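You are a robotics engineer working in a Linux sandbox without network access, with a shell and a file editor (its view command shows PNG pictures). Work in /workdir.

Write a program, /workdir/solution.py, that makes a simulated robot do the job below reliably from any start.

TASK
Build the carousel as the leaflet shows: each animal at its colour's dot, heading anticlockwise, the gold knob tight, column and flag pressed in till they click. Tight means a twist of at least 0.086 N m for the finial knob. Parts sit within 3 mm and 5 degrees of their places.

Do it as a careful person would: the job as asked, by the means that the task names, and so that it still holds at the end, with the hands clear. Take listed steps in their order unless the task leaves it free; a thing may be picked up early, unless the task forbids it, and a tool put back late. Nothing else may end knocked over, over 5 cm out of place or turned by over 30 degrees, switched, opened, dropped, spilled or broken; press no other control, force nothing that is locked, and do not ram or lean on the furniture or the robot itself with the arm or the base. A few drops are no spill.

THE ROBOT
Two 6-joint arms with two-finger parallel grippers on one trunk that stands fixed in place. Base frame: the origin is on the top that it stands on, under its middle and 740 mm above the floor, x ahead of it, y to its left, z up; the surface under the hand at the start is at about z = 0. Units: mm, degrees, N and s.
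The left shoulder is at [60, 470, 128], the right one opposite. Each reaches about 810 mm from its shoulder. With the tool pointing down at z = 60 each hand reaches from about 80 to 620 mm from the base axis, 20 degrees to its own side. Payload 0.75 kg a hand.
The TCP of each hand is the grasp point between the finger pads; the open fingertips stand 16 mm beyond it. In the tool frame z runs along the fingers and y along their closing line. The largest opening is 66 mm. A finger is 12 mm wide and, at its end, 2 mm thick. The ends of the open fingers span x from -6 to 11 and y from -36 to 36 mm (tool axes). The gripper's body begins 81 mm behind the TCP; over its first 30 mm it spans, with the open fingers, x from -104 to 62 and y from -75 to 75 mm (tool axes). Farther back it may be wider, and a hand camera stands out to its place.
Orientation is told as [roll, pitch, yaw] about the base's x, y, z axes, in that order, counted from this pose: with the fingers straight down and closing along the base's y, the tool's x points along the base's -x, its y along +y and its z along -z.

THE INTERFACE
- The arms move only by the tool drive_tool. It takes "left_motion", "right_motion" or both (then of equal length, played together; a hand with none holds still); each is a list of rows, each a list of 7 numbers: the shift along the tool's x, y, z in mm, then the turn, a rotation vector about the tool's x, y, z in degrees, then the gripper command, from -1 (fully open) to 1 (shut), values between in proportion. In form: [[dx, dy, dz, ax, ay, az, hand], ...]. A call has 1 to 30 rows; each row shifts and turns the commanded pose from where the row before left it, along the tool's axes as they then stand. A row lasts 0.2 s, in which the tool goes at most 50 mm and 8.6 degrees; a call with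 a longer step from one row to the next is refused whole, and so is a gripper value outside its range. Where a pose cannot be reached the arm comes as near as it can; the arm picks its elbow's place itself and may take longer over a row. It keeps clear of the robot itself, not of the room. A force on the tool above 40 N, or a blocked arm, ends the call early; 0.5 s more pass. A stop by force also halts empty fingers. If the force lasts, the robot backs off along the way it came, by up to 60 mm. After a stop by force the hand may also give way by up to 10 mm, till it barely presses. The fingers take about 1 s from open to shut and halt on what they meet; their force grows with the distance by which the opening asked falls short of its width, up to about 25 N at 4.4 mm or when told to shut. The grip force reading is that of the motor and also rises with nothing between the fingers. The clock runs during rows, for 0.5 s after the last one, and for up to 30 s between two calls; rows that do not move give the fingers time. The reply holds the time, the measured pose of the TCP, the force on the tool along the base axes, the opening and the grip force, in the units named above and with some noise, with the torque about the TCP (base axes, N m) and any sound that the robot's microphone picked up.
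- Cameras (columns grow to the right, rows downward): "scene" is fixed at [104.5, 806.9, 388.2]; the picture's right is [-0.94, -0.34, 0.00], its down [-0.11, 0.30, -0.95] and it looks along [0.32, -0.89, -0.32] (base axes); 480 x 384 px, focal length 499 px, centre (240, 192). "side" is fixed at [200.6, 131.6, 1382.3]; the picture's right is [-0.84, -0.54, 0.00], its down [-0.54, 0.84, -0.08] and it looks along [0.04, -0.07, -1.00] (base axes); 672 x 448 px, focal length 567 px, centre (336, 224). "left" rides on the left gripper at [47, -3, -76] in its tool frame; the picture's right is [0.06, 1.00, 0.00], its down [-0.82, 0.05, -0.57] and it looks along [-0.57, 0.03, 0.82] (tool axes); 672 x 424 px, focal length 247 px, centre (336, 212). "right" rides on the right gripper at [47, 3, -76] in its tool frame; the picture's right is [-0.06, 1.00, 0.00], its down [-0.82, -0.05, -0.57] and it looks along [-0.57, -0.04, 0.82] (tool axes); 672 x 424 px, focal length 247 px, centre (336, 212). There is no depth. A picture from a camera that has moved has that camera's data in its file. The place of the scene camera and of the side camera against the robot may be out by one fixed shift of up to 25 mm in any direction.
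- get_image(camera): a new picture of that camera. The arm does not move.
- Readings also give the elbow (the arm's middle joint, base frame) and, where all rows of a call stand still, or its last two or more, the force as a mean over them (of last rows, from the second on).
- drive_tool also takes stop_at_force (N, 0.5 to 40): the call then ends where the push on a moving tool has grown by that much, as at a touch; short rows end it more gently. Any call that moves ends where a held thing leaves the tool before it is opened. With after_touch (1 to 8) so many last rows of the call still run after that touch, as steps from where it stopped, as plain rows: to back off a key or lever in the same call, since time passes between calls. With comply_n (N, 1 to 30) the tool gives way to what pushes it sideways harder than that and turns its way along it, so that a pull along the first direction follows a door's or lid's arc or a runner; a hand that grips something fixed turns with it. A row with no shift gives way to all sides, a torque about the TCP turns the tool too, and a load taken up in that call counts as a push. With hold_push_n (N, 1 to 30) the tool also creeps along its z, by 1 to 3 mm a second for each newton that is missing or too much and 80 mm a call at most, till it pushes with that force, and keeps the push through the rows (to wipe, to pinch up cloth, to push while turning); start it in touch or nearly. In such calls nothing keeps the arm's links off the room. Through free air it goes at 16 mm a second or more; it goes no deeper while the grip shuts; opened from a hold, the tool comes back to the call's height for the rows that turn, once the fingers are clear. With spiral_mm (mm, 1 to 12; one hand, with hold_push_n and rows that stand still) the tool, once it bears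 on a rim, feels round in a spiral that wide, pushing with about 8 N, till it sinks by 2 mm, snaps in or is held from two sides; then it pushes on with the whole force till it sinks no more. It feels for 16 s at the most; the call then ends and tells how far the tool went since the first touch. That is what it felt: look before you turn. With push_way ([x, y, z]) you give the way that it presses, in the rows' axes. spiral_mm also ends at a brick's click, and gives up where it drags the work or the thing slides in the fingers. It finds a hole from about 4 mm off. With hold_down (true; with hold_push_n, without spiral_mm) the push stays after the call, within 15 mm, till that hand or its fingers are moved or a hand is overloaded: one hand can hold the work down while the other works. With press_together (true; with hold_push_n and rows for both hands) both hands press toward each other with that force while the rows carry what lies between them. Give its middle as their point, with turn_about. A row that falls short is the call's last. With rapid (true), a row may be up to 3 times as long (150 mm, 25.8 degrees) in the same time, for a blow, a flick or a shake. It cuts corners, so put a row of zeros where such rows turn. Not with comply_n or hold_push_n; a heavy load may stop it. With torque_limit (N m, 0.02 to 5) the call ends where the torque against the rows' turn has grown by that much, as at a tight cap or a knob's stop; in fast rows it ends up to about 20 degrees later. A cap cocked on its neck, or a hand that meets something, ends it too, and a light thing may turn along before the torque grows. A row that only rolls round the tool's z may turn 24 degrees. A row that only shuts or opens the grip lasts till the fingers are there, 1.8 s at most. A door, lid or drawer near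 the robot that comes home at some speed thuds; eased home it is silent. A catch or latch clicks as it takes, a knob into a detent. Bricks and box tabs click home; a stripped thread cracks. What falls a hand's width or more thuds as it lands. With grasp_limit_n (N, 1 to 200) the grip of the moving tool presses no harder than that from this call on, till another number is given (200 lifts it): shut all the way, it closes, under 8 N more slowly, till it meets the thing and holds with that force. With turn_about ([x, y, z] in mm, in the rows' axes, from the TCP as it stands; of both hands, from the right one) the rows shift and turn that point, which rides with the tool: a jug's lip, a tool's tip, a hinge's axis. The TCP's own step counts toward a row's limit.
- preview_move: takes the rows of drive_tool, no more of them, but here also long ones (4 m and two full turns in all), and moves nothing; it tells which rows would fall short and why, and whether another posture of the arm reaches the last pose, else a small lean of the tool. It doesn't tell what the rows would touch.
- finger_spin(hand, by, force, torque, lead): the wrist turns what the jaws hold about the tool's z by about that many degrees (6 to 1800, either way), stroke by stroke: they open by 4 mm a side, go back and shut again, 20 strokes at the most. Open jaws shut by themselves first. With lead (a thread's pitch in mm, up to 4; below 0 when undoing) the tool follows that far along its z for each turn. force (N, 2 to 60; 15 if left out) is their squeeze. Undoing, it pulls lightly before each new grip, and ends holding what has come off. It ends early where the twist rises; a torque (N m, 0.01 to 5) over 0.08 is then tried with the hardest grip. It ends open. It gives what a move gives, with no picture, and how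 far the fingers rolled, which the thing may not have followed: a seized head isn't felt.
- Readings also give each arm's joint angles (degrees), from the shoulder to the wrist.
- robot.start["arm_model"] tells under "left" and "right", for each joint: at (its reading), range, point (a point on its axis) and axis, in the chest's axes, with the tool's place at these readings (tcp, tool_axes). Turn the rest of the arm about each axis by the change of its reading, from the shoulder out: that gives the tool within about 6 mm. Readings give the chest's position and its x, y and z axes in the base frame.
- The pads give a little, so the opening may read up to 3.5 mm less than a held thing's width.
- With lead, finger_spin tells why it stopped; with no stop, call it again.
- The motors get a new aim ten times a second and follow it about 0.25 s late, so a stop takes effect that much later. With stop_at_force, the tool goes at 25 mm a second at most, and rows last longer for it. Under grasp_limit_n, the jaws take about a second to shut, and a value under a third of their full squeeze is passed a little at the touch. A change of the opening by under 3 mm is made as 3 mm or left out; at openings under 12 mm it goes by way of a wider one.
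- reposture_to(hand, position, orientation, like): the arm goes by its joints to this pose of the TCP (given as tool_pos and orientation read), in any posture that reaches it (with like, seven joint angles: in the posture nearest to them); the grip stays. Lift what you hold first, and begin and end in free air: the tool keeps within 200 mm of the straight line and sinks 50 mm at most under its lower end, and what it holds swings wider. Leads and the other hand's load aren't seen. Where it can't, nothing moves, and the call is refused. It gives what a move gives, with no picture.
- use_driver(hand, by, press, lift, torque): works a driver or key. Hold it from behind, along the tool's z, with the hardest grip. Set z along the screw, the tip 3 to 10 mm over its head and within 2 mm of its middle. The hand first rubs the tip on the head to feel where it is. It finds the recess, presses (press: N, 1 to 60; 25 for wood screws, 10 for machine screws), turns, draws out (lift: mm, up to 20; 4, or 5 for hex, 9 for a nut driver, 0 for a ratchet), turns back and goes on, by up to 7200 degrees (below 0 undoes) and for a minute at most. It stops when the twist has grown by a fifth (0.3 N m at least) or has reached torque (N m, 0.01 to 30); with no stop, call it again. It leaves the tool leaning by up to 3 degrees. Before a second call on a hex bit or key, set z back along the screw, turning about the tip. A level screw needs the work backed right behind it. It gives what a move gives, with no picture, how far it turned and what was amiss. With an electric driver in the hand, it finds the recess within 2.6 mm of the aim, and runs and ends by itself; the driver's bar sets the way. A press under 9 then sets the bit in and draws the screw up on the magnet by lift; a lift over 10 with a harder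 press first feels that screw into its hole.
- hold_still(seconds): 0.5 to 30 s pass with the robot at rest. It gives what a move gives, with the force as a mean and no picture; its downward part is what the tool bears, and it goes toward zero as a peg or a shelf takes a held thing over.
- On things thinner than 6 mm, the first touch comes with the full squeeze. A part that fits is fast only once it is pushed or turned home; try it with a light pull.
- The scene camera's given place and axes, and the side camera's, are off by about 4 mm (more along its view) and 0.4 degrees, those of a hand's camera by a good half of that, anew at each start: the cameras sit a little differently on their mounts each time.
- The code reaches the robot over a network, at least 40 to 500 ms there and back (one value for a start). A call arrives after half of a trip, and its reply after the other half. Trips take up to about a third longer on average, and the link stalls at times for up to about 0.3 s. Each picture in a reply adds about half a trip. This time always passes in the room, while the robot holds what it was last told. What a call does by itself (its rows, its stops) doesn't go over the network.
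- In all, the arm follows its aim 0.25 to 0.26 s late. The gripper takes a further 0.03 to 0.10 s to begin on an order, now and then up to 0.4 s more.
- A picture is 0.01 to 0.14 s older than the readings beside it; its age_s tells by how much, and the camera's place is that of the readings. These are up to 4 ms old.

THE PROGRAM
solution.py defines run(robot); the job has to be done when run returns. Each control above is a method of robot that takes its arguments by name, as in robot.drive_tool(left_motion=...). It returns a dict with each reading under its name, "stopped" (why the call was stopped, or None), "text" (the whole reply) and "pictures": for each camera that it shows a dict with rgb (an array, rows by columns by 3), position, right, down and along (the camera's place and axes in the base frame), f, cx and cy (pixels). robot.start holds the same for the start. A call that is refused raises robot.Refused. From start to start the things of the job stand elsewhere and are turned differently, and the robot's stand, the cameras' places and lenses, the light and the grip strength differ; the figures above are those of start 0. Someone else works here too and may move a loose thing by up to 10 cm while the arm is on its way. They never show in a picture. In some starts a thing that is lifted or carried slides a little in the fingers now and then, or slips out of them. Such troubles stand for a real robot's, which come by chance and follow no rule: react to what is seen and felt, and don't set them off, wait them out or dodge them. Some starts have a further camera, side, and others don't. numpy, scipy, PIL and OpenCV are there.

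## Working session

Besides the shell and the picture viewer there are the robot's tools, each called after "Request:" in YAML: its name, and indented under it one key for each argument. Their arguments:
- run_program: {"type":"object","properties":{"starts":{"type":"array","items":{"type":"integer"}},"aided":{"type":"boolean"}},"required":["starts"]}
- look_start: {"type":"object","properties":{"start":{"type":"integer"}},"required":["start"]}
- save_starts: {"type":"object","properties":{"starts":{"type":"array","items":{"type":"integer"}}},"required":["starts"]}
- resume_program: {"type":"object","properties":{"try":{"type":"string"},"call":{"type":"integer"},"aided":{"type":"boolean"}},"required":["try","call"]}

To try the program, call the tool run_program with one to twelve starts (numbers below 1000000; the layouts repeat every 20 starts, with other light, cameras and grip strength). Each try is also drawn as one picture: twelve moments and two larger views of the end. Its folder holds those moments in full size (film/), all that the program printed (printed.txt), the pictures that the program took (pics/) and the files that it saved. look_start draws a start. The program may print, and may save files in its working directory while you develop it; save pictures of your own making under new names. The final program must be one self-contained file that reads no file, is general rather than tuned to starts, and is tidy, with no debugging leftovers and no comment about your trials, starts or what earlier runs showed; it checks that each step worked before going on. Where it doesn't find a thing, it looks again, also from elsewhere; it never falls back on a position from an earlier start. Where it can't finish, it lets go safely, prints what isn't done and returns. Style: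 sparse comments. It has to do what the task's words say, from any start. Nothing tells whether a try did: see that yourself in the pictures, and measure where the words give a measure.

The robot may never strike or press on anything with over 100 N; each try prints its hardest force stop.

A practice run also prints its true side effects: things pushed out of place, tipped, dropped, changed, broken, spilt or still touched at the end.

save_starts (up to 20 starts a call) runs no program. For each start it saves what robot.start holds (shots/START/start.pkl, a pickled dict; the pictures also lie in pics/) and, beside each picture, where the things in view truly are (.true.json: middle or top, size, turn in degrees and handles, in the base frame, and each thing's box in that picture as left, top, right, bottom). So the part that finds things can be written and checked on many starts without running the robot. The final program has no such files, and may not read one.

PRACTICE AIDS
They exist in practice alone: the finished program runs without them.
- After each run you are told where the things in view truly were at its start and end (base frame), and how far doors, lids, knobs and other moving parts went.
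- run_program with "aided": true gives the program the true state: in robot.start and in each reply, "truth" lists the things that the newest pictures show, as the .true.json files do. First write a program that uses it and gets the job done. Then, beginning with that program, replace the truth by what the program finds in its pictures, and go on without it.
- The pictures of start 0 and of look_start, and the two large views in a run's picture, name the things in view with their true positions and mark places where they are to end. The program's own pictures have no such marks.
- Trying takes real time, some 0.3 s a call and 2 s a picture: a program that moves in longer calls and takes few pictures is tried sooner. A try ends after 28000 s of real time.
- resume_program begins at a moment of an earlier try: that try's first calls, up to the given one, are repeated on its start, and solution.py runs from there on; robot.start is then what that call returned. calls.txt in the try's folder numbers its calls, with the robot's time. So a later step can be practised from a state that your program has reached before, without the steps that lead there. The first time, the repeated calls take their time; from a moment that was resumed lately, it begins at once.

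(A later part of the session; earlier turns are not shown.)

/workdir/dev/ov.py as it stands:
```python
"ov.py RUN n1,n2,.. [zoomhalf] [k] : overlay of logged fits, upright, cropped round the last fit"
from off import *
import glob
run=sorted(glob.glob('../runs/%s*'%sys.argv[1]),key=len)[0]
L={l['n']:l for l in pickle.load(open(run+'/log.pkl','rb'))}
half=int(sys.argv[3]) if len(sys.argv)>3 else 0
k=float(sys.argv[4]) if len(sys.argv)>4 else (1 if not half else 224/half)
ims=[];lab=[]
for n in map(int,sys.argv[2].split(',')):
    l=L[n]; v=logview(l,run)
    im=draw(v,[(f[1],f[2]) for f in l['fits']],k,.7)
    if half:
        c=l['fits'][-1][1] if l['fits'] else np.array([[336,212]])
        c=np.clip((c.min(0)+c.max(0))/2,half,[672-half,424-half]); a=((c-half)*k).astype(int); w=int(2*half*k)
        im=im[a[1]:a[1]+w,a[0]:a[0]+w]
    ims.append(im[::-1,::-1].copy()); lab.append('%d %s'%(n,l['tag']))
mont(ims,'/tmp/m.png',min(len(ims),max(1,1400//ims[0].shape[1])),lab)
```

```bash
cd /workdir; for s in 124 127; do echo "=== $s"; grep -B9 -A1 "column is not between" runs/019_start$s/out.txt | cut -c1-160; done; echo === 139; grep -B12 -A16 "canopy slipped" runs/019_start139/out.txt | grep -v "plinth True" | cut -c1-200;  for s in 112 127; do echo "=== $s"; sed -n '/in canopy/,$p' runs/019_start$s/out.txt | grep -m1 -B14 -A8 "carousel is not where" | cut -c1-160; done
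```

```text
=== 124
     see #36 r pole False 56 0.0 [0. 0. 0.] [0. 0. 0.] chi -1 
     see #36 r canopy True 295 0.95 [0.02 0.1  0.18] [-0.03 -0.02 -0.03] chi 2 
     see #36 r knob True 68 0.85 [-0.08  0.04  0.63] [ 0.07 -0.02  4.  ] chi 3 
== checkpoint 36 survey t=103 real 228
plan column left fetch True [291.42  67.3   22.05] lean 25 t=103
     see #40 l column True 154 0.66 [-0.28 -0.14  0.18] [-0.04  0.1  -0.24] chi 1 
     see #42 l column True 185 0.64 [0.05 0.1  0.02] [0.01 0.01 0.11] chi 1 
   miss [ 0.16 -0.96  2.88]
   opening 28.3
TROUBLE the column is not between the fingers
     see #52 r plinth True 210 0.73 [ 0.06  0.1  -0.  ] [ 0.   -0.    0.01] chi 1 
=== 127
     see #34 r canopy True 322 0.93 [-0.87  0.31 -0.27] [ 0.09 -0.09  0.06] chi 6 
     see #34 r knob True 58 0.79 [-0.03 -1.1   0.75] [-0.02 -0.04 -4.22] chi 1 
     see #34 r flag True 61 0.9 [-0.1  -0.33  0.03] [ 0.05 -0.03  3.06] chi 1 
== checkpoint 34 survey t=101 real 229
plan column left fetch True [309.51  74.27  22.16] lean 15 t=101
     see #38 l column True 136 0.87 [-0.07 -0.29  0.92] [ 0.03 -0.05 -0.66] chi 3 
     see #40 l column True 183 0.8 [-0.02 -0.04  0.04] [-0.   -0.02 -0.03] chi 1 
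   miss [ 0.75 -0.29  5.3 ]
   opening 28.6
TROUBLE the column is not between the fingers
     see #52 r plinth True 213 0.75 [ 0.16  0.21 -0.  ] [ 0.01 -0.    0.04] chi 1 
=== 139
== checkpoint 608 done pole t=1103 real 1806
== checkpoint 608 done pole t=1103 real 1806
== checkpoint 608 done pole t=1103 real 1806
== checkpoint 608 done pole t=1103 real 1806
plan canopy right fetch True [272.92  30.09 125.63] lean 10 t=1103
     see #611 r canopy True 602 0.95 [ 0.18 -0.02  0.07] [ 0.02 -0.02  0.09] chi 1 
     see #613 r canopy True 638 0.94 [-0.02  0.03 -0.06] [ 0.01 -0.    0.02] chi 1 
   miss [ 0.27 -0.31 -0.43]
   opening 33.4
     see #620 r canopy True 519 0.95 [ 0.08 -0.5  -0.38] [-0.07  0.1   0.32] chi 1 
plan canopy right held True [272.9   30.06 125.63] lean 10 t=1120
   #621 ['heard: thud', 'stopped in row 7 (right hand): the held thing left the tool; the commanded pose is now the measured one']
TROUBLE the canopy slipped out
     spot #623 canopy True [ 354.41 -217.62   26.84] yaw 17 tilt 2 [(456, 0.89), (397, 0.17), (476, 0.11), (387, 0.08), (394, 0.2), (392, 0.15), (459, 0.06), (516, 0.05), (395, 0.03), (465, 0.06), (44
     see #625 r canopy True 518 0.92 [-0.11  0.19 -0.31] [-0.02  0.05  0.05] chi 2 
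     see #627 r canopy True 177 0.88 [-0.05 -0.18  0.03] [ 0.01 -0.01 -0.01] chi 2 
     see #627 r knob True 75 0.8 [-0.32 -0.05  0.38] [ 0.03  0.01 -0.5 ] chi 2 
     see #627 r flag True 61 0.8 [-0.31  0.15  0.37] [ 0.09  0.18 -0.08] chi 3 
plan canopy right fetch True [272.82  30.09 125.61] lean 10 t=1137
     see #630 r canopy True 607 0.94 [ 0.1   0.08 -0.11] [ 0.02 -0.06  0.02] chi 1 
     see #632 r canopy True 621 0.93 [ 0.01  0.01 -0.01] [ 0.01 -0.02  0.01] chi 0 
   miss [0.14 0.1  1.09]
   opening 33.4
     see #639 r canopy True 492 0.95 [1.6  2.38 2.2 ] [ 0.93 -0.55  0.3 ] chi 3 
plan canopy right held True [272.79  30.07 125.61] lean 9 t=1153
     see #641 r canopy True 489 0.93 [ 0.   -0.01 -0.02] [ 0.    0.05 -0.  ] chi 0 
   vantage 64 [  3.  33. 237.  15.  57.] 0.51
=== 112
== checkpoint 727 in canopy t=1170 real 1907
   p  -0.2 [-0.09  0.11] [ 0.35 -0.03 -0.76] [4.8 9.2 0.7]
   p  -0.2 [0.01 0.38] [ 0.17  0.05 -0.78] [6.3 9.1 3.5]
   p  -0.3 [0.1  0.46] [ 0.06  0.09 -0.59] [4.8 8.4 5.2]
   p  -0.2 [0.5  1.08] [ 0.12 -0.03 -0.41] [1.  3.  1.9]
   p  -0.3 [0.7 1.4] [ 0.2  -0.06 -0.3 ] [2.1 2.7 3.6]
   p  -0.4 [1.1  1.43] [ 0.39 -0.14 -0.39] [-2.4 -3.4 -3.8]
   p  -0.5 [1.1  1.36] [ 0.58 -0.21 -0.37] [-3.5 -5.7 -0.8]
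   P  -0.5 [ 1.9  3.3 13.6]
     see #737 r column False 34 0.38 [0. 0. 0.] [0. 0. 0.] chi -1 
     see #736 l canopy True 417 0.72 [0.14 1.2  0.53] [ 0.38 -0.19 -0.41] chi 1 
     see #737 r canopy True 458 0.94 [ 0.05 -0.57 -0.33] [ 0.11 -0.09  0.14] chi 7 
TROUBLE the carousel is not where it was
     spot #741 plinth True [325.08  -0.66  19.03] yaw -1 tilt 0 [(86, 0.66), (133, 0.34), (172, 0.48), (95, 0.53), (96, 0.24), (63, 0.25)] 1.8s
     votes [0.67 3.04 3.11 3.15] 178.9
plan canopy right held True [325.07  -0.67 124.8 ] lean 9 t=1191
     see #744 r canopy True 486 0.97 [-0.02 -0.1  -0.  ] [0.08 0.   0.01] chi 0 
   vantage 70 [ -1.  30. 221.   9. -58.] 0.64
     see #747 l plinth True 93 0.83 [-0.03 -0.16  0.09] [0.02 0.01 0.07] chi 2 
     see #747 l column False 50 0.42 [0. 0. 0.] [0. 0. 0.] chi -1 
     see #747 l canopy True 405 0.84 [-0.28  0.4  -0.29] [-0.09 -0.01  0.  ] chi 8 
=== 127
== checkpoint 1019 in canopy t=1876 real 2851
   p   0.5 [-0.07  0.15] [-0.44  0.24 -0.37] [2.6 5.  0.7]
   p   0.3 [-0.13 -0.25] [-0.73  0.33 -0.39] [0.5 2.6 1.6]
   p   0.2 [-0.03  0.18] [-0.64  0.3  -0.38] [1.4 2.4 3.2]
   P   0.2 [ 4.3  7.9 10.7]
     see #1024 l canopy True 395 0.82 [0.27 0.59 0.42] [-0.31  0.24  0.02] chi 0 
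     see #1025 r canopy True 387 0.94 [-0.34 -0.64 -0.33] [-0.15  0.11 -0.05] chi 5 
   misfit [-0.05 -0.54  0.  ] [-0.08  0.03  0.4 ]
TROUBLE the carousel is not where it was
== checkpoint 1030 done canopy t=1886 real 2870
     spot #1033 canopy True [321.02  66.02 146.35] yaw 6 tilt 0 [(387, 0.9), (371, 0.7), (389, 0.89), (353, 0.14), (298, 0.1), (306, 0.11), (374, 0.7)] 1.7s
plan knob left fetch True [321.01  66.01 172.07] lean 30 t=1895
     see #1036 l knob True 116 0.91 [ 0.04  0.03 -0.23] [-0.02  0.04  3.49] chi 3 
     see #1038 l knob True 121 0.87 [-0.   -0.07 -0.05] [-0.02 -0.02 -1.68] chi 4 
   miss [-0.03  0.41 -1.05]
   opening 28.6
     see #1047 l knob True 77 0.77 [-0.33 -0.7  -0.74] [-1.63 -0.45 -0.07] chi 1 
```

```bash
cd /workdir/dev; cat sight.py
```

```text
from motion import *


# ---------------------------------------------------------------- looking

STANDING = spread([2.5, 2.5, 0.3], [0.3, 0.3, 2.5])
LYING = spread([2.5, 2.5, 1.5], 3)
MOVED = spread([40, 40, 2.0], [0.3, 0.3, 20])
FALLEN = spread([40, 40, 6.0], [8, 8, 20])
GRIPPED = spread([2.0, 0.5, 2.0], [1.2, 4.0, 1.2])
SEATED = spread([0.3, 0.3, 1.0], [0.7, 0.7, 0.8])
PEG_TURNS = np.arange(-45, 45, 0.5)


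def in_sight(view, X, bodies, spare=0.0):
    eye = view.node.T[:3, 3]
    depth = cast(bodies, eye, unit(X - eye).reshape(-1, 3))[0].reshape(X.shape[:-1])
    return view.shows(view.project(X)) & (depth > np.linalg.norm(X - eye, axis=-1) - spare)


def miscount(view, T, bodies):
    """By how many stripes a pole at T has to be shifted along itself for its first and last stripe to be right."""
    front = 5.2 * unit(apply(inv(T), view.node.T[:3, 3]) * [1, 1, 0])
    X = apply(T, STRIPES[:, None] * UP + front)
    shade, shown = sample(view.soft, view.project(X)[None])[0], in_sight(view, X, bodies)
    redness = shade[:, 0] - shade[:, 1]
    red, white = shown & (redness > max(0.45, 0.6 * np.median(redness[2:5]))), shown & (redness < 0.28)
    return int(red[6] or white[1]) - int(red[0] or white[5])


def fitted(rig, view, thing, guess, doubt):
    others = rig.screens(thing)
    fit = Fit(view, thing.pieces, guess, doubt, others, rig.rng)
    fit.slip = miscount(view, fit.T, others + [(thing.pieces, fit.T)]) if thing.kind is POLE and fit.quality else 0
    fit.quality *= not fit.slip
    return fit


def agreement(rig, view, thing, T):
    """The share of a thing's borders that the view shows just where they would be at T."""
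    edges = Edges(view, thing.pieces, T, rig.screens(thing))
    if len(edges) < 12:
        return 0.0
    offset, found = edges.match(view, view.project(apply(T, edges.X)), 3)
    return found @ np.exp(-0.5 * offset ** 2) / (len(edges) + 8)


def see(rig, view, thing, carriers=(), witnesses=()):
    """Fits a thing near where it is believed to be and takes that in; None if too little of it would show.

    Where the fit is at odds with the belief, the thing or its carriers have moved, if the witnesses' views agree.
    """
    belief, camera, loose = rig.belief, view.node, (thing, *carriers)
    known, doubt = belief.doubt(thing, camera), belief.doubt(thing, camera, loose)
    fit = fitted(rig, view, thing, thing.T, known)
    if fit.quality < 0.8:
        wide = fitted(rig, view, thing, thing.T, doubt)
        fit = wide if wide.merit > fit.merit + 0.05 else fit
    if fit.count < 25:
        return None
    for twin in () if thing.built else thing.kind.twins:
        turned = fitted(rig, view, thing, fit.T @ twin, doubt)
        if turned.merit > max(fit.merit + 0.15, 0.55):
            thing.local, fit = thing.local @ twin, turned
    if fit.quality < 0.45:
        return False
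    away = between(thing.T, fit.seen)
    shock = away @ np.linalg.solve(np.eye(6) + fit.info @ known, fit.info @ away)
    fit.shock = shock  # dbg
    if shock > 40:
        gain = sum(agreement(rig, v, thing, fit.T) - agreement(rig, v, thing, thing.T) for v in witnesses or [view])
        fit.gain = gain  # dbg
        if gain < 0.06:
            return True
        for node in loose:
            belief.loosen(node, node.play)
    belief.update(thing, camera, fit.seen, fit.info)
    return True


def see_slid(rig, view, part):
    """Looks for a held part that has slid or swung in the fingers."""
    held = part.local
    for slide in (0, -12, 12):
        part.local = held @ pose(UP * slide)
        rig.belief.loosen(part, 6 * part.play, 0)
        if see(rig, view, part):
            return True
    part.local = held
    return False


def spot(rig, view, thing, regions, play, least=0.45, decoys=()):
    """Searches regions (rests, centre, reach) for a thing and takes in the best match, if that is good enough."""
    belief, camera, kind = rig.belief, view.node, thing.kind
    eye, before = camera.T[:3, 3], (thing.T, thing.play, thing.parent)
    thing.found = False
    view.cover(rig.screens(thing))
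    others = [other.middle for other in rig.things if other.found] + list(decoys)

    def trial(T):
        thing.put(T, play)
        ray, pinned = unit(thing.middle - eye), np.zeros((6, 6))
        pinned[:3, :3], pinned[5, 5] = (np.eye(3) - np.outer(ray, ray)) / 3 ** 2, np.radians(0.5 * kind.step) ** -2
        fit = fitted(rig, view, thing, T, np.linalg.inv(np.linalg.inv(belief.doubt(thing, camera)) + pinned))
        taken = any(norm(apply(fit.T, kind.middle) - middle) < 18 for middle in others)
        return fit.merit * (not taken) * (fit.count >= 20), T, fit

    def restriped(T, slip):
        shift, ray = T[:3, 2] * slip * (STRIPES[1] - STRIPES[0]), apply(T, kind.middle) - eye
        return pose(shift - ray * shift[2] / ray[2]) @ T

    trials = [trial(T) for region in regions for T in scan(view, thing.pieces, *region, 6)]
    trials += [trial(restriped(T, fit.slip)) for _, T, fit in trials if fit.slip]
    if trials:
        trials += [trial(max(trials, key=lambda t: t[0])[1] @ twin) for twin in kind.twins]
        merit, T, fit = max(trials, key=lambda t: t[0])
        if merit > least:
            thing.put(T, play)
            belief.update(thing, camera, fit.seen, fit.info)
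            return True
    thing.put(*before)
    thing.found = False
    return False


def orient(rig, view, plinth):
    """Turns the plinth's estimate by the quarter turns that the dots' colours call for."""
    spots = apply(plinth.T, [[[*polar(76, 90 * k + side), DECK] for side in (0, -20, 20)] for k in range(4)])
    shown = in_sight(view, spots, rig.screens(plinth)).all(1)
    shades = sample(view.soft, view.project(spots))
    steps, due = shades[:, 0] - shades[:, 1:].mean(1), SHADES[list(DOTS)] - SHADES[WOOD]
    rig.votes += [np.linalg.norm(steps - np.roll(due, k, 0), axis=1) @ shown for k in range(4)]
    turns = int(rig.votes.argmin())
    plinth.local, rig.votes = plinth.local @ pose(R=rz(90 * turns)), np.roll(rig.votes, -turns)


def peg_marks(view, T):
    """For each turn of the peg from T, how well the yellow under the column's flange fits what it would leave bare."""
    disc = np.array([(x, y, PEG) for x, y in itertools.product(np.arange(-15, 15, 0.4), repeat=2) if np.hypot(x, y) < 15])
    shifts = np.array(list(itertools.product(np.arange(-1.5, 1.6, 0.5), repeat=2)))
    shade = sample(np.log(view.rgb + 12), view.project(apply(T, disc)) + shifts[:, None])
    eye, bare = apply(inv(T), view.node.T[:3, 3]), []
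    for turn in PEG_TURNS:
        near, far = slab(eye @ rz(turn), (disc - eye) @ rz(turn), SQUARE_PEG.lo, SQUARE_PEG.hi + UP)
        bare.append(near.max(1) > np.minimum(far.min(1), 1))
    bare, yellow = [unit(a - a.mean(1, keepdims=True)) for a in (np.array(bare, float), shade[..., 1] - shade[..., 2])]
    return (bare @ yellow.T).max(1)


def aim(hand, target, heading, down, far, high=14, roll=0):
    """The tool pose from which the camera sees the target that many degrees off its axis, away from the fingers."""
    along = (leaning([0, 0, 0], heading, 0) @ hand.mount)[:3, 2]
    sight = np.r_[polar(np.cos(np.radians(down)), heading), -np.sin(np.radians(down))]
    T = leaning([0, 0, 0], heading, np.degrees(np.arcsin(-along[2])) - down + high)
    T = pose(R=rot(sight * np.radians(roll))) @ T
    return pose(target - far * sight - (T @ hand.camera.local)[:3, 3]) @ T


def foresee(view, thing, others, origin):
    """The information that a view should give on a thing's pose about an origin; the room is a poor backdrop."""
    edges = Edges(view, thing.pieces, thing.T, others, gap=7)
    X, eye = apply(thing.T, edges.X), view.node.T[:3, 3]
    clear = edges.backed | on_table(eye + (X - eye) * eye[2] / np.maximum(eye[2] - X[:, 2:], 1))
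    J = view.slopes(X, edges.n, origin)
    return J.T @ (J * np.where(clear, 2, 0.6)[:, None]) * edge_weight(2 * len(X)) * (len(X) > 14)


def bearing(hand, point):
    d = point - hand.chain.shoulder
    return np.degrees(np.arctan2(d[1], d[0]))


def park(hand):
    T = leaning([215, 330 * hand.side, 270], -40 * hand.side, 10)
    if apart(hand.T, T, 30, 15) > 1 and not hand.travel(T, None if hand.held else WIDEST):
        raise Trouble(f'the {hand.name} arm finds no way out')


def overlook(hand, point, turn, down, far, high=14):
    """Takes the camera to about that view of a point, or to the nearest that it can."""
    space, tries = Space(hand), 0
    for swing, lower, farther in sorted(itertools.product((0, -15, 15, -30, 30), (0, -10, 10, -20), (0, 30, 60, 100)),
                                        key=lambda way: abs(way[0]) / 15 + abs(way[1]) / 10 + way[2] / 30):
        T = aim(hand, point, bearing(hand, point) + hand.side * turn + swing, down + lower, far + farther, high)
        if tries < 3 and hand.room(T) > 3 and space.gap(T, WIDEST) > 15:
            tries += 1
            if hand.travel(T, WIDEST, 15):
                return True
    return False
```

```bash
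cd /workdir; grep -B14 -m1 "hover tapir" runs/019_start120/out.txt | grep -v "plinth True" | cut -c1-130;  grep -B12 -m1 "hover tapir" runs/019_start127/out.txt | grep -v "plinth True"| cut -c1-130; grep -B12 -m1 "hover tapir" runs/019_start106/out.txt | grep -v "plinth True"| cut -c1-130; sed -n '/plan tapir left fetch/,/hover tapir/p' runs/019_start120/out.txt | head -12 | cut -c1-130
```

```text
plan tapir left held True [351.76  21.15  21.46] lean 35 t=310
     see #178 l tapir True 72 0.54 [ 0.96  6.84 -4.69] [ 8.26 -1.43 -0.26] chi 28 
   vantage 70 [  71.   41.  195.   14. -117.] 0.45
     see #182 r tapir False 109 0.28 [0. 0. 0.] [0. 0. 0.] chi -1 
     see #183 l tapir True 72 0.67 [-0.06  0.16  0.06] [-0.13  0.09  0.18] chi 1 
   misfit [ 0.61  1.48 30.38] [ 0.2   0.12 -0.23]
     see #185 r tapir False 104 0.27 [0. 0. 0.] [0. 0. 0.] chi -1 
     see #186 l tapir True 72 0.62 [-0.07  0.05  0.01] [0.01 0.06 0.12] chi 1 
   misfit [ 0.21  1.03 27.12] [ 0.19 -0.12 -0.25]
== checkpoint 186 hover tapir t=335 real 591
     see #186 l tapir True 78 0.94 [-0.52  2.63 -0.25] [ 3.93  0.81 -0.05] chi 4 
   vantage 70 [  9.  39. 205.   8. -34.] 0.44
     see #189 r tapir True 84 0.86 [ 2.24 -3.77  0.51] [-5.42 -2.31 -0.24] chi 23 
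     see #190 l tapir True 80 0.91 [-0.05  0.22 -0.01] [ 0.21  0.02 -0.05] chi 4 
   misfit [-0.35 -3.11 30.35] [-4.86 -1.96 -0.64]
     see #192 r tapir True 83 0.89 [0. 0. 0.] [0. 0. 0.] chi 62 gain -0.20
     see #193 l tapir True 80 0.89 [-0.01  0.17  0.01] [0.19 0.   0.  ] chi 3 
   misfit [-2.47 -1.23 25.7 ] [ 0.22  0.03 -0.13]
== checkpoint 193 hover tapir t=410 real 681
     see #200 l tapir True 73 0.92 [ 0.66  0.14 -0.75] [ 0.23 -0.32  0.36] chi 1 
   vantage 70 [ 47.  22. 161.  14.  55.] 0.35
     see #203 r tapir True 87 0.87 [-2.84  2.35  2.49] [2.02 1.51 0.58] chi 125 gain 0.15
     see #204 l tapir True 74 0.86 [ 0.23 -1.65 -1.98] [-1.51  1.24 -0.1 ] chi 82 gain 0.10
   misfit [-0.49  1.44 30.31] [0.76 2.42 0.6 ]
     see #206 r tapir True 93 0.76 [0. 0. 0.] [0. 0. 0.] chi 80 gain -0.03
     see #207 l tapir True 74 0.72 [-0.08 -0.04  0.04] [ 0.03  0.06 -0.2 ] chi 1 
   misfit [ 0.91  1.39 22.52] [ 0.28 -0.16 -0.19]
== checkpoint 207 hover tapir t=400 real 684
plan tapir left fetch True [351.8   21.1   21.46] lean 30 t=285
     see #167 l tapir True 87 0.74 [-0.08  0.07  0.  ] [-0.03  0.05 -0.15] chi 2 
     see #169 l tapir True 110 0.74 [ 0.02  0.03 -0.02] [-0.    0.04 -0.  ] chi 1 
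   miss [ 0.71  0.04 -0.37]
   opening 13.1
     see #175 l tapir True 79 0.94 [-0.36 -4.1  -0.07] [-4.93  0.77 -0.52] chi 3 
plan tapir left held True [351.76  21.15  21.46] lean 35 t=310
     see #178 l plinth True 144 0.58 [-0.02  0.12 -0.03] [ 0.    0.   -0.01] chi 5 
     see #178 l tapir True 72 0.54 [ 0.96  6.84 -4.69] [ 8.26 -1.43 -0.26] chi 28 
   vantage 70 [  71.   41.  195.   14. -117.] 0.45
     see #182 r plinth True 166 0.82 [-0.05 -0.02  0.  ] [ 0.   -0.   -0.02] chi 1 
     see #183 l plinth True 99 0.57 [0. 0. 0.] [0. 0. 0.] chi 48 gain -0.07
```

```bash
cd /workdir/dev; sed -n 1,137p kit.py
```

```text
from kin import *


# ---------------------------------------------------------------- the kit

ANY, BLACK, HOLE, WOOD, RED, WHITE, YELLOW, GOLD, BLUE, PALE, GREEN, MOSS, ORANGE, HAND, BAND = range(15)
VAGUE = (BAND,)
SHADES = np.log(12 + np.array([
    (185, 165, 138), (35, 32, 30), (85, 55, 30), (220, 170, 105), (150, 30, 28), (205, 192, 172), (200, 150, 22),
    (165, 118, 38), (45, 82, 132), (110, 130, 145), (95, 155, 108), (45, 85, 52), (195, 88, 30), (30, 27, 24),
    (170, 90, 50)], float))


def contrast(a, b):
    """Weights on log RGB that tell paint b from paint a, mostly by hue, and the step to expect."""
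    step = SHADES[b] - SHADES[a]
    grey = step.mean(-1, keepdims=True)
    dark = np.isin(a, (BLACK, HOLE, MOSS, HAND)) | np.isin(b, (BLACK, HOLE, MOSS, HAND))
    weights = unit(np.where(dark[:, None], grey + 0 * step, step - 0.85 * grey))
    vague = np.isin(a, VAGUE) | np.isin(b, VAGUE)
    return weights, np.where(vague, 0, (weights * step).sum(-1))


class Grip:
    """A way to hold a part: the tool's pose in the part's frame; final if the part can be mounted so."""

    def __init__(self, T, width, cost, final):
        self.T, self.width, self.cost, self.final = T, width, cost, final


def grips(points, pad, width, best, leans, headings=range(0, 360, 15), final=True):
    """The earlier points and the leans near the best one are preferred."""
    return [Grip(behind(leaning(point, heading, lean), pad), width, 0.5 * i + abs(abs(lean) - best) / 20, final)
            for i, point in enumerate(points) for heading in headings for lean in leans]


ON_END, X_UP, Y_UP, Y_DOWN, UPSIDE_DOWN = (rot(np.radians(turn)) for turn in
                                           ((0, 0, 0), (0, -90, 0), (90, 0, 0), (-90, 0, 0), (180, 0, 0)))


class Kind:
    """A part's shape and how to handle it.

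    It looks the same after a turn by period (0: round) and much the same after the twins' turns. It takes the
    upright grips where it stands and the side grips where it lies in one of its falls. Depth is how far it sinks
    into its seat, and rise how far over the seat's mouth it is brought first.
    """

    def __init__(self, pieces, period, twins=(), span=None, step=15, holder=(), upright=(), falls=(), side=(),
                 stands=True, depth=0.0, rise=25.0):
        self.pieces, self.holder, self.period, self.step = pieces, list(holder), period, step
        self.twins, self.span = [pose(R=rz(yaw)) for yaw in twins], span or period or 1
        self.upright_grips, self.side_grips, self.falls, self.stands = upright, side, falls, stands
        self.depth, self.rise = depth, rise
        cloud = np.vstack([piece.points() for piece in pieces])
        self.cloud = cloud[np.unique(np.rint(cloud / 3.5), axis=0, return_index=True)[1]]
        self.middle = UP * cloud[:, 2].max() / 2
        self.hull = cloud[ConvexHull(cloud).vertices]

    def resting(self, R):
        """That attitude, on the ground and with the part's middle over the origin."""
        return pose(-np.r_[(R @ self.middle)[:2], (self.hull @ R[2]).min()], R)

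    def standing(self):
        return [pose(R=rz(yaw)) for yaw in np.arange(0, self.span, self.step)]

    def lying(self):
        return [self.resting(rz(yaw) @ R) for R in self.falls for yaw in range(0, 360, 15)]


DECK = 40.0
TRAY_FLOOR = 4.0
DOTS = ORANGE, GREEN, BLACK, BLUE


def plinth():
    rim, square, long, wide, hole, dot = 89.4, 11.3, 18.3, 7.2, 5.3, 7.9
    pieces = [Cone(90, 90, 0, DECK - 0.15, BAND), Cone(rim, rim, DECK - 0.15, DECK, WOOD),
              block(-square, square, -square, square, DECK, DECK + 0.05, HOLE)]
    for k, paint in enumerate(DOTS):
        pieces += [Cone(dot, dot, DECK + 0.25, DECK + 0.45, paint, polar(76, 90 * k)),
                   Cone(hole, hole, DECK, DECK + 0.05, HOLE, polar(75, 90 * k + 45)),
                   Plate([rect(55 - wide, 55 + wide, -long, long) @ rz(90 * k)[:2, :2].T], DECK, DECK + 0.05, HOLE)]
    return pieces


def animal(paint, shapes, mark, marks):
    """Heads along x, with the origin under the middle of its tab."""
    long, wide, thick = 17.4, 6.8, 7.0
    legs = [rect(-18.0, -9.4, 21, 40), rect(4.9, 13.8, 21, 40)]
    pieces = ([block(-long, long, -wide, wide, 0, 20.7, paint)]
              + [Plate([shape], -thick, thick, paint, 'xzy') for shape in legs + shapes]
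              + [Plate([shape], y, y + 0.15, mark, 'xzy') for shape in marks for y in (-thick - 0.15, thick)])
    rails = [block(-17, 17, y, y + 5, 0, 8, BAND) for y in (-12.5, 7.5)]
    ways = [grip for heading, side in ((0, 1), (180, -1)) for lean in range(-40, 56, 5)
            for grip in grips([(-2 - 6 * side * np.sign(lean), 0, 47)], 8, 2 * thick, 30, [lean], [heading])]
    by_tab = [grip for y in (-1, 1) for lean, z in ((45, 6), (50, 7), (55, 8), (90, 10), (-90, 10))
              for grip in grips([(0, 1.5 * y * (lean == abs(lean)), z)], 16, 2 * long, 50, [lean], [-90 * y], False)]
    return Kind(pieces, 360, twins=[180], holder=rails, upright=ways, falls=(Y_UP, Y_DOWN), side=by_tab, depth=18.0)


def tiger():
    return animal(ORANGE, [bar(-11.2, 45.2, 7.9, 45.2, 9.0), oval(17.6, 54.3, 10.0, 8.9), oval(13.7, 64.0, 3.0),
                           bar(-17.8, 47.4, -25.3, 54.6, 2.5), bar(-25.1, 53.9, -25.2, 64.0, 2.5)],
                  BLACK, [rect(-13.3, -10.6, 44.0, 52.8) + [7 * k, 0] for k in range(3)])


def elephant():
    return animal(BLUE, [oval(-3.1, 46.5, 18.6, 14.8), oval(14.7, 54.4, 10.9, 10.9), bar(23.2, 52.0, 26.9, 33.8, 3.4)],
                  PALE, [oval(8.8, 52.6, 6.0, 9.1)])


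def turtle():
    spots = [oval(-13.9 + 11 * k, 37.4, 4.4) for k in range(3)] + [oval(-7.9 + 10 * k, 48.3, 4.4) for k in range(2)]
    return animal(GREEN, [oval(-2.9, 28.7, 21.9, 28.4)[:17], oval(23.0, 45.3, 6.8, 5.4),
                          bar(13.3, 31.7, 22.1, 43.2, 3.3)], MOSS, spots)


def tapir():
    return animal(BLACK, [oval(-3.4, 46.7, 19.4, 13.4), oval(16.7, 48.1, 9.5, 7.1), bar(22.5, 47.6, 27.3, 41.2, 2.9),
                          oval(12.5, 59.8, 2.8, 4.3)],
                  WHITE, [oval(-9.3, 48.7, 11.9, 10.1)])


STRIPES = 26.9 + 15.1 * np.arange(-1, 6)
ASLANT = 45, 55, 70, 90, -45, -55, -70, -90


def pole():
    pieces = ([Cone(5, 5, 0, 112, WHITE), Cone(5, 2.2, 112, 118, WHITE)]
              + [Cone(5.05, 5.05, z - 3.5, z + 3.5, RED) for z in STRIPES[1:-1]])
    return Kind(pieces, 0, holder=[Cone(9, 9, 0, 22, BAND)], stands=False, depth=18.0,
                upright=grips([(0, 0, 75), (0, 0, 95)], 4, 10, 35, (20, 35, 50)), falls=[X_UP],
                side=[grip for lean in ASLANT
                      for grip in grips([(0, 0, 75)], 15.5 if abs(lean) < 60 else 13, 10, 55, [lean], [0, 180])])
```

```bash
cd /workdir/dev; export OMP_NUM_THREADS=1 OPENBLAS_NUM_THREADS=1; python3 ov.py 019_start120 175,178,185 70 2.4; cp /tmp/m.png /tmp/a.png; python3 ov.py 019_start127 186,192,193 70 2.4; cp /tmp/m.png /tmp/b.png;  python3 ov.py 019_start106 200,206,207 70 2.4; python3 -c "
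import cv2,numpy as np
I=[cv2.imread('/tmp/%s.png'%n) for n in 'abm']; w=min(i.shape[1] for i in I); cv2.imwrite('/tmp/m.png',np.vstack([i[:,:w] for i in I]))"
```

```text
(no output)
```

View /tmp/m.png

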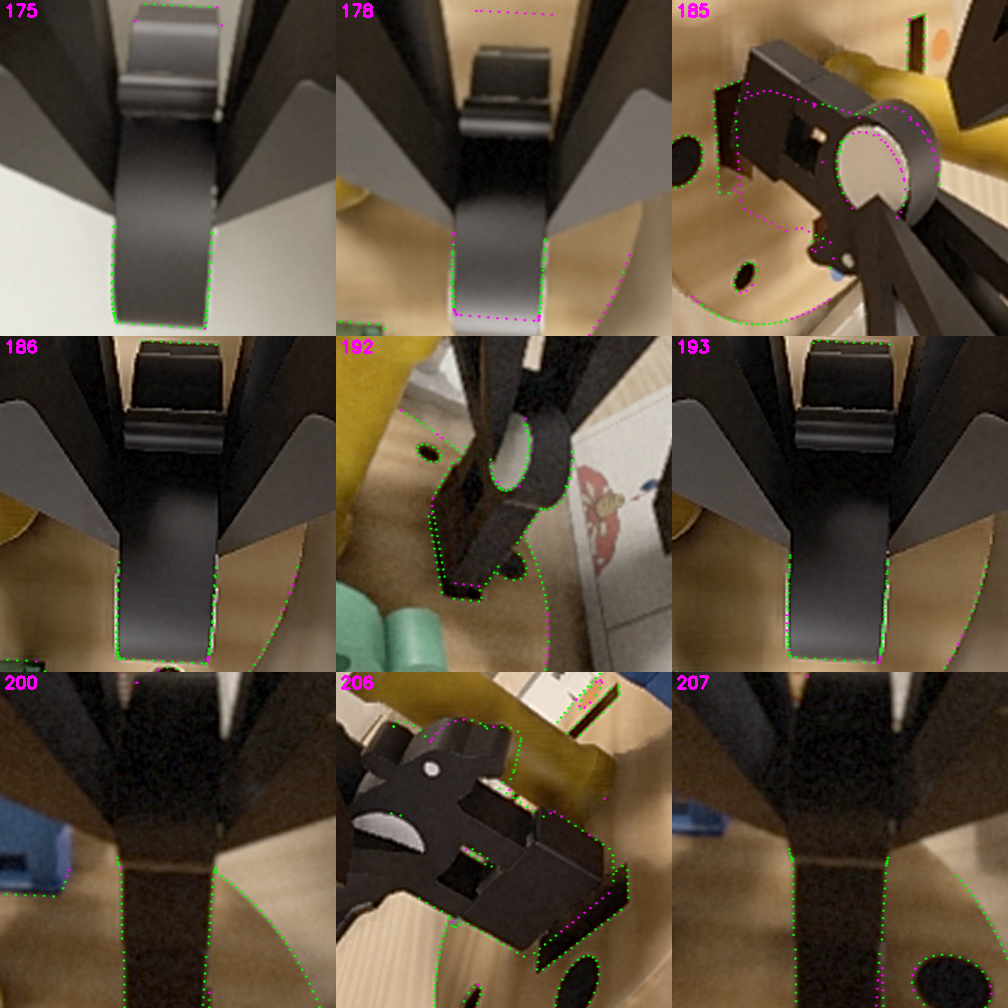

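```bash
cd /workdir/dev; sed -n '/^class View/,/^def scan/p' world.py
```

```text
class View:
    def __init__(self, picture, node):
        self.rgb = np.asarray(picture['rgb'], np.float32)
        self.light = 255 * (self.rgb / 255) ** GAMMA
        self.soft = cv2.GaussianBlur(np.log(self.rgb + 12), (0, 0), 1.2)
        self.f, self.centre = picture['f'], np.array([picture['cx'], picture['cy']]) - 0.5
        self.corner = np.array(self.rgb.shape[1::-1]) - 1
        self.node, self.covered = node, None

    def project(self, X):
        Y = apply(inv(self.node.T), X)
        return Y[..., :2] / np.maximum(Y[..., 2:], 1) * self.f + self.centre

    def shows(self, uv, border=4):
        return (uv > border).all(-1) & (uv < self.corner - border).all(-1)

    def cover(self, bodies):
        """Marks what these bodies take up of the picture."""
        grid = np.stack(np.meshgrid(*[np.arange(0, n + 4, 4) for n in self.corner]), -1)
        who = cast(bodies, self.node.T[:3, 3], self.rays(grid.reshape(-1, 2)))[2]
        self.covered = (who >= 0).reshape(grid.shape[:2])

    def free(self, uv):
        cell = np.clip(uv / 4 + 0.5, 0, self.corner // 4).astype(int)
        return self.shows(uv) & ~self.covered[cell[..., 1], cell[..., 0]]

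    def rays(self, uv):
        return unit(np.c_[(uv - self.centre) / self.f, np.ones(len(uv))]) @ self.node.T[:3, :3].T

    def slopes(self, X, n, origin):
        """Pixels that the points move along n as their body is nudged about the origin."""
        C = self.node.T
        Y = apply(inv(C), X)
        g = np.c_[n, -(n * Y[:, :2]).sum(1) / Y[:, 2]] * (self.f / Y[:, 2:]) @ C[:3, :3].T
        return np.c_[g, np.cross(X - origin, g)]


class Prospect(View):
    """What a camera would take in from another pose."""

    def __init__(self, view, T):
        self.f, self.centre, self.corner = view.f, view.centre, view.corner
        self.node, self.T = self, T


def sample(image, uv):
    flat = uv.reshape(-1, uv.shape[-2], 2).astype(np.float32)
    out = cv2.remap(image, flat, None, cv2.INTER_LINEAR, borderMode=cv2.BORDER_REPLICATE)
    return out.reshape(uv.shape[:-1] + (3,))


def cast(bodies, eye, D):
    """Depth, paint and number of the body that each ray meets first."""
    depth, paint, who = np.full(len(D), np.inf), np.full(len(D), ANY), np.full(len(D), -1)
    for i, (pieces, T) in enumerate(bodies):
        o, rays = apply(inv(T), eye), D @ T[:3, :3]
        m = np.array([piece.middle for piece in pieces]) - o
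        near = np.maximum(m @ rays.T, 0) ** 2 > ((m * m).sum(1) - [piece.size ** 2 for piece in pieces])[:, None]
        for j in np.flatnonzero(near.any(1)):
            k = np.flatnonzero(near[j])
            t = pieces[j].hit(o, rays[k])
            nearer = t < depth[k]
            k = k[nearer]
            depth[k], who[k] = t[nearer], i
            paint[k] = pieces[j].paint_at(o + rays[k] * depth[k, None])
    return depth, paint, who


def edge_weight(count):
    """What one of so many border points tells, in pixels to the power of -2."""
    return 1 / (0.3 ** 2 * (2 + count / 40))


class Edges:
    """Points on those colour borders of a body that a view should show."""

    def __init__(self, view, pieces, T, others, side=1.5, gap=3.5, border=4):
        eye = view.node.T[:3, 3]
        o = apply(inv(T), eye)
        curves = [p.curves(o, max(1.0, gap * norm(p.middle - o) / view.f)) for p in pieces if p.paint not in VAGUE]
        X, way = np.vstack([c[0] for c in curves]), np.vstack([c[1] for c in curves])
        uv = view.project(apply(T, X))
        k = view.shows(uv, border)
        X, uv = X[k], uv[k]
        W = apply(T, X)
        n = unit(view.project(apply(T, X + 0.1 * way[k])) - uv)[:, ::-1] * [-1, 1]
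        across = np.array([-side, side, 0, -side - 3, side + 3])
        rays = view.rays((uv[:, None] + across[:, None] * n[:, None]).reshape(-1, 2))
        depth, paint, who = [a.reshape(-1, 5) for a in cast([(pieces, T)] + others, eye, rays)]
        nearer = np.linalg.norm(W - eye, axis=1)[:, None] - depth
        k = (who[:, :2] == 0).any(1) & (nearer[:, 2] < 2.5) & ~((who != 0) & (nearer > 4))[:, :2].any(1)
        k &= ~((paint == HAND) & (who != 0)).any(1)
        self.weights, size = contrast(paint[:, 0], paint[:, 1])
        k &= size > 0.2
        self.X, self.n, self.weights = X[k], n[k], self.weights[k] / size[k, None]
        self.backed = (who[k, :2] >= 0).all(1)

    def __len__(self):
        return len(self.X)

    def strength(self, view, uv, k, side):
        step = sample(view.soft, uv + side * self.n[k]) - sample(view.soft, uv - side * self.n[k])
        return np.clip((step * self.weights[k]).sum(-1), -0.4, 0.7)

    def few(self, count):
        return np.linspace(0, len(self) - 1, min(count, len(self))).astype(int)

    def match(self, view, uv, span):
        """Offsets along the normals to the borders that the picture shows, and where there is one."""
        s = np.arange(-span - 3, span + 3.1, 0.5)
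        line = uv[:, None] + s[:, None] * self.n[:, None]
        along = (self.n[:, ::-1] * [-1, 1])[:, None]
        C = sum(sample(view.light, line + j * along) for j in (-1, 0, 1)) / 3
        level = (np.log(255 * (C / 255) ** (1 / GAMMA) + 12) * self.weights[:, None]).sum(-1)
        step, s = level[:, 9:-3] - level[:, 3:-9], s[6:-6]
        peak = np.pad((step[:, 1:-1] >= step[:, :-2]) & (step[:, 1:-1] > step[:, 2:]), ((0, 0), (1, 1)))
        score = (peak & (step > 0.25)) * np.minimum(step, 0.7) * np.exp(-0.5 * (s / (0.8 * span)) ** 2)
        j, rows = score.argmax(1), np.arange(len(uv))
        window = C[rows[:, None], j[:, None] + np.arange(2, 11)]
        window = window - window[:, :1]
        mix = (window * window[:, -1:]).sum(-1) / np.maximum((window[:, -1:] ** 2).sum(-1), 0.01)
        return s[j] + 2.25 - 0.5 * np.clip(mix, -0.1, 1.1).sum(1), score[rows, j] > 0


class Fit:
    """A body's pose in one view, found from a guess and its covariance."""
    FLOOR = spread(0.12, 0.08)

    def __init__(self, view, pieces, guess, doubt, others, rng):
        self.T, self.quality = guess, 0.0
        edges = Edges(view, pieces, self.T, others)
        self.count = len(edges)
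        if self.count < 12:
            return
        prior = np.linalg.inv(doubt)
        self.grope(view, edges, doubt, rng)
        for i, span in enumerate((6, 5, 4, 3, 2.5, 2, 2)):
            if i in (2, 5) and apart(drawn, self.T, 0.5, 1) > 1 or i == 0:
                edges, drawn = Edges(view, pieces, self.T, others), self.T
            self.count = len(edges)
            if self.count < 12:
                return
            W = apply(self.T, edges.X)
            offset, found = edges.match(view, view.project(W), span)
            J, d = view.slopes(W, edges.n, self.T[:3, 3]), np.zeros(6)
            for scale in (span / 2, span / 4, span / 4):
                w = found / (1 + ((offset - J @ d) / scale) ** 2) ** 2 * edge_weight(self.count)
                info, pull = J.T @ (w[:, None] * J), J.T @ (w * offset)
                d = np.linalg.solve(info + prior, pull + prior @ between(self.T, guess))
            origin, self.T = self.T, nudge(self.T, d)
        self.edges, self.good = edges, found & (abs(offset - J @ d) < 0.9)
        self.quality = self.good.mean()
        self.seen = nudge(origin, np.linalg.solve(info + 0.01 * prior, pull + 0.01 * prior @ d))
        self.info = np.linalg.solve(np.eye(6) + info @ self.FLOOR, info)

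    @property
    def merit(self):
        return self.quality * self.count / (self.count + 8)

    def grope(self, view, edges, doubt, rng):
        """Tries random poses within the doubt, ever closer round the best so far."""
        k = edges.few(90)
        root, guess = np.linalg.cholesky(doubt), self.T
        arm = edges.X[k] @ guess[:3, :3].T
        blur = np.sqrt(np.mean((view.slopes(arm + guess[:3, 3], edges.n[k], guess[:3, 3]) @ root) ** 2) * 6)
        best, scale = np.zeros(6), 1.3
        while blur * scale > 1.5:
            z = best + scale * np.r_[np.zeros((1, 6)), rng.normal(size=(int(min(2500, 150 * blur * scale)), 6))]
            d = z @ root.T
            X = guess[:3, 3] + d[:, None, :3] + arm @ Rotation.from_rotvec(d[:, 3:]).as_matrix().transpose(0, 2, 1)
            uv = view.project(X)
            score = (edges.strength(view, uv, k, np.clip(0.4 * blur * scale, 2, 3.5)) * view.shows(uv)).mean(1)
            best, scale = z[np.argmax(score - 0.003 * (z * z).sum(1))], scale * 0.45
        self.T = nudge(guess, root @ best)


def scan(view, pieces, rests, centre, reach, keep):
```

```bash
cd /workdir/dev; cat plan.py; sed -n '1,/^class View/p' world.py
```

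```text
from sight import *


# ---------------------------------------------------------------- planning

LIFT = 35.0
TAKING, LEAVING = 18.0, 8.0
NO_MOVE = np.inf, None, None, None


def standoff(kind, grip):
    """How far the tool has to stay back from a grip for the part to be clear of the fingers."""
    X = apply(inv(grip.T), kind.cloud)
    return max(35.0, 26 - X[abs(X[:, 0]) < 25, 2].min())


@functools.cache
def clear_grips(kind, upright):
    """The grips that the fingers come to without brushing the part."""
    def clear(grip):
        X, boxes = apply(inv(grip.T), kind.cloud), hand_boxes(grip.width + LEAVING)
        return min(box_distance(boxes, X + UP * back) for back in range(0, 60, 6)) > 1.5

    return [grip for grip in (kind.upright_grips if upright else kind.side_grips) if clear(grip)]


class Planner:
    """Chooses the hand and the grip that take a part from one pose to another."""

    def __init__(self, rig, part):
        self.rig, self.part, self.kind, self.known = rig, part, part.kind, {}
        self.spaces = {hand: Space(hand, [part], alone=True) for hand in rig.hands}

    def remembered(self, key, T, reckon):
        key = (*key, *np.rint(T[:3] * [50, 50, 50, 1]).ravel())
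            self.known[key] = reckon()

    def posture(self, hand, T, rise):
        def reckon():
            q = hand.chain.joints(T)
            room = min(hand.room(T), hand.room(above(T, rise))) if hand.chain.room(q) > -8 else -1
            return max(0, 25 - room) / 15 + abs(q[3]) + abs(q[5]) / 2 if room > 0 else np.inf

        return self.remembered((hand.name, rise), T, reckon)

    def crowding(self, hand, grip, T, rise, spare):
        def reckon():
            back = standoff(self.kind, grip)
            stations = [(behind(T, back * share), grip.width + spare) for share in (0, 0.3, 0.6, 1)]
            gap = min(self.spaces[hand].gap(*station) for station in stations + [(above(T, rise), grip.width)])
            return max(0, 12 - gap) ** 2 / 25 if gap > 1 and hand.room(behind(T, back)) > 0 else np.inf

        return self.remembered((hand.name, rise, spare, grip.width), T, reckon)

    def leaving(self, hand, grip, goals, final):
        """The cheapest (cost, pose) of such goals, for a part that is held so."""
        rise, best = self.kind.depth + self.kind.rise if final else LIFT, (np.inf, None)
        bounds = [(cost + self.posture(hand, goal @ grip.T, rise), goal) for cost, goal in goals]
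        for bound, goal in sorted(bounds, key=lambda option: option[0]):
            if bound >= best[0]:
                break
            cost = bound + self.crowding(hand, grip, goal @ grip.T, rise, LEAVING)
            best = (cost, goal) if cost < best[0] else best
        return best

    def moves(self, starts, goals, final):
        """The cheapest (cost, hand, grip, goal) from each start; None stands for the part as it is held."""
        kind, part, found = self.kind, self.part, []
        leaving = functools.cache(lambda hand, grip: self.leaving(hand, grip, goals, final))
        for start in starts:
            if start is None:
                options = [(0, hand, Grip(inv(part.local), hand.grip.width, 0, hand.grip.final))
                           for hand in self.rig.hands if hand.held is part]
            else:
                ways = clear_grips(kind, bool(tilt_of(start) < 45))
                options = [(grip.cost + self.posture(hand, start @ grip.T, LIFT), hand, grip)
                           for hand in self.rig.hands for grip in ways if grip.final or not final]
            best = NO_MOVE
            for bound, hand, grip in sorted(options, key=lambda option: option[0]):
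                if bound < best[0] and (grip.final or not final):
                    cost = bound + (0 if start is None else self.crowding(hand, grip, start @ grip.T, LIFT, TAKING))
                    more, goal = leaving(hand, grip) if cost < best[0] else (np.inf, None)
                    best = (cost + more, hand, grip, goal) if cost + more < best[0] else best
            found.append(best)
        return found

    def rests(self, lying):
        """Poses in which the part could be left on bare places of the table."""
        kind, rig = self.kind, self.rig
        shapes = [pose(R=rz(yaw)) for yaw in range(0, 360, 30) if kind.stands] + (kind.lying()[::2] if lying else [])
        spots = np.array([(x, y, 0) for x in range(130, int(rig.back) - 25, 15) for y in range(-300, 301, 15)], float)
        room = np.minimum(cKDTree(rig.stock).query(spots[:, :2])[0] - 70,
                          cKDTree(self.spaces[rig.left].points[:, :2]).query(spots[:, :2])[0])
        chosen = []
        for k in np.argsort(-room):
            if len(chosen) < 5 and all(norm(spots[k] - spots[c]) > 45 for c in chosen):
                chosen.append(k)
        return [pose(spots[k]) @ T for T in shapes for k in chosen
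                if room[k] > np.linalg.norm(apply(T, kind.hull)[:, :2], axis=1).max() + 5]

    def next_move(self, start, seats):
        """(hand, grip, goal, whether that is a seat), by way of as few rests on the table as will do."""
        goals, final = [(0, seat) for seat in seats], True
        rests = self.rests(start is None or tilt_of(start) > 45)
        for _ in range(4):
            _, hand, grip, goal = self.moves([start], goals, final)[0]
            if hand:
                return hand, grip, goal, final
            costs = [move[0] for move in self.moves(rests, goals, final)]
            goals, final = [(cost, rest) for cost, rest in zip(costs, rests) if cost < np.inf], False
            rests = [rest for cost, rest in zip(costs, rests) if cost == np.inf]
        raise Trouble(f'neither hand can bring the {self.part.name} to its place')
from kit import *


# ---------------------------------------------------------------- estimate

def skew(v):
    return np.array([[0, -v[2], v[1]], [v[2], 0, -v[0]], [-v[1], v[0], 0]])


def twists_at(p, R):
    """Twists, taken at the base's origin, of shifts along and turns about the axes R at p."""
    return np.block([[R, skew(p) @ R], [np.zeros((3, 3)), R]])


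class Belief:
    """One Gaussian over the errors of the arms, the cameras and the things' poses."""

    def __init__(self):
        self.P = np.zeros((0, 0))
        self.nodes = []

    def add(self, node, cov):
        n = len(self.P)
        node.cols = slice(n, n + len(cov))
        self.P = np.pad(self.P, (0, len(cov)))
        self.nodes.append(node)
        self.loosen(node, cov)

    def loosen(self, node, cov, keep=1.0):
        self.P[node.cols] *= keep
        self.P[:, node.cols] *= keep
        self.P[node.cols, node.cols] += cov

    def step(self, dx):
        for node in self.nodes:
            node.shift(dx[node.cols])

    def slope(self, thing, other):
        """How the thing, seen from the other, is nudged by each unknown."""
        J = np.zeros((6, len(self.P)))
        thing.add_twists(J, 1)
        if other:
            other.add_twists(J, -1)
        J[:3] -= skew(thing.T[:3, 3]) @ J[3:]
        return J

    def doubt(self, thing, other, loose=()):
        """The covariance of the thing as seen from the other, with the play of these things added."""
        G = self.slope(thing, other)
        return G @ self.P @ G.T + sum(G[:, node.cols] @ node.play @ G[:, node.cols].T for node in loose)

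    def update(self, thing, other, T, info):
        """Takes in that the thing is at T as seen from the other, with that information matrix."""
        start = other.T
        seen, total = inv(start) @ T, np.zeros(len(self.P))
        for _ in range(3):
            turn = np.kron(np.eye(2), other.T[:3, :3] @ start[:3, :3].T)
            G, L = self.slope(thing, other), turn @ info @ turn.T
            K = self.P @ G.T @ np.linalg.solve(np.eye(6) + L @ G @ self.P @ G.T, L)
            dx = K @ (between(thing.T, other.T @ seen) + G @ total) - total
            self.step(dx)
            total += dx
        self.P -= K @ G @ self.P
        self.P = (self.P + self.P.T) / 2


class Node:
    """A frame with an uncertain pose in its parent's frame."""

    def __init__(self, belief, cov, local=None, parent=None):
        self.belief, self.parent = belief, parent
        self.local = np.eye(4) if local is None else local
        belief.add(self, cov)

    @property
    def T(self):
        return self.parent.T @ self.local if self.parent else self.local

    def shift(self, d):
        self.local = nudge(self.local, d)

    def add_twists(self, J, sign):
        if self.parent:
            self.parent.add_twists(J, sign)
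        J[:, self.cols] += sign * twists_at(self.T[:3, 3], self.parent.T[:3, :3] if self.parent else np.eye(3))


class Tool:
    """A hand's true pose: its reading, put right for joint offsets, sag and the arm's seat."""

    def __init__(self, belief, chain):
        self.chain, self.x = chain, np.zeros(14)
        self.read = self.known = None
        belief.add(self, np.diag(np.r_[np.radians([2.5] * 6 + [1.0] * 5), 1.0, 1.0, 1.0] ** 2))

    def model(self, read):
        q = self.chain.joints(read)
        points, axes, _ = self.chain.frames(q)
        lever = np.cross(axes, apply(read, [-10, 0, -120]) - points)[:, 2] / 1000
        gains = np.c_[np.eye(6), np.diag(lever)[:, 1:5], np.eye(6)[1] * np.sin(q[1]) * 0.3]
        bent = self.chain.frames(q + gains @ self.x[:11])
        T = pose(self.x[11:]) @ bent[2] @ inv(self.chain.tool(q)) @ read
        return T, np.c_[np.r_[np.cross(bent[0], bent[1]).T, bent[1].T] @ gains, np.eye(6)[:, :3]]

    def reading_for(self, T):
        read = T
        for _ in range(3):
            read = read @ inv(self.model(read)[0]) @ T
        return read

    def set(self, read):
        self.read, self.known = read, None

    @property
    def T(self):
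        self.known = self.known or self.model(self.read)
        return self.known[0]

    def shift(self, d):
        self.x, self.known = self.x + d, None

    def add_twists(self, J, sign):
        self.known = self.known or self.model(self.read)
        J[:, self.cols] += sign * self.known[1]


class Thing(Node):
    def __init__(self, belief, name, kind):
        super().__init__(belief, spread(1, 1))
        self.name, self.kind, self.pieces = name, kind, kind.pieces + kind.holder
        self.found = self.missed = self.built = False
        self.play = spread(1, 1)

    def put(self, T, play, parent=None, pivot=None):
        """Sets the pose anew; play is how it may come to differ, in the parent's axes and about the pivot."""
        self.parent, self.found = parent, True
        self.local = inv(parent.T) @ T if parent else T
        lever = np.eye(6) if pivot is None else twists_at(pivot - self.local[:3, 3], np.eye(3))
        self.play = lever @ play @ lever.T
        self.belief.loosen(self, self.play, 0)

    @property
    def middle(self):
        return apply(self.T, self.kind.middle)


# ---------------------------------------------------------------- pictures

GAMMA = 2.2


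def picture_pose(picture):
    U, _, V = np.linalg.svd(np.c_[picture['right'], picture['down'], picture['along']])
    return pose(picture['position'], U @ V)


class View:
```

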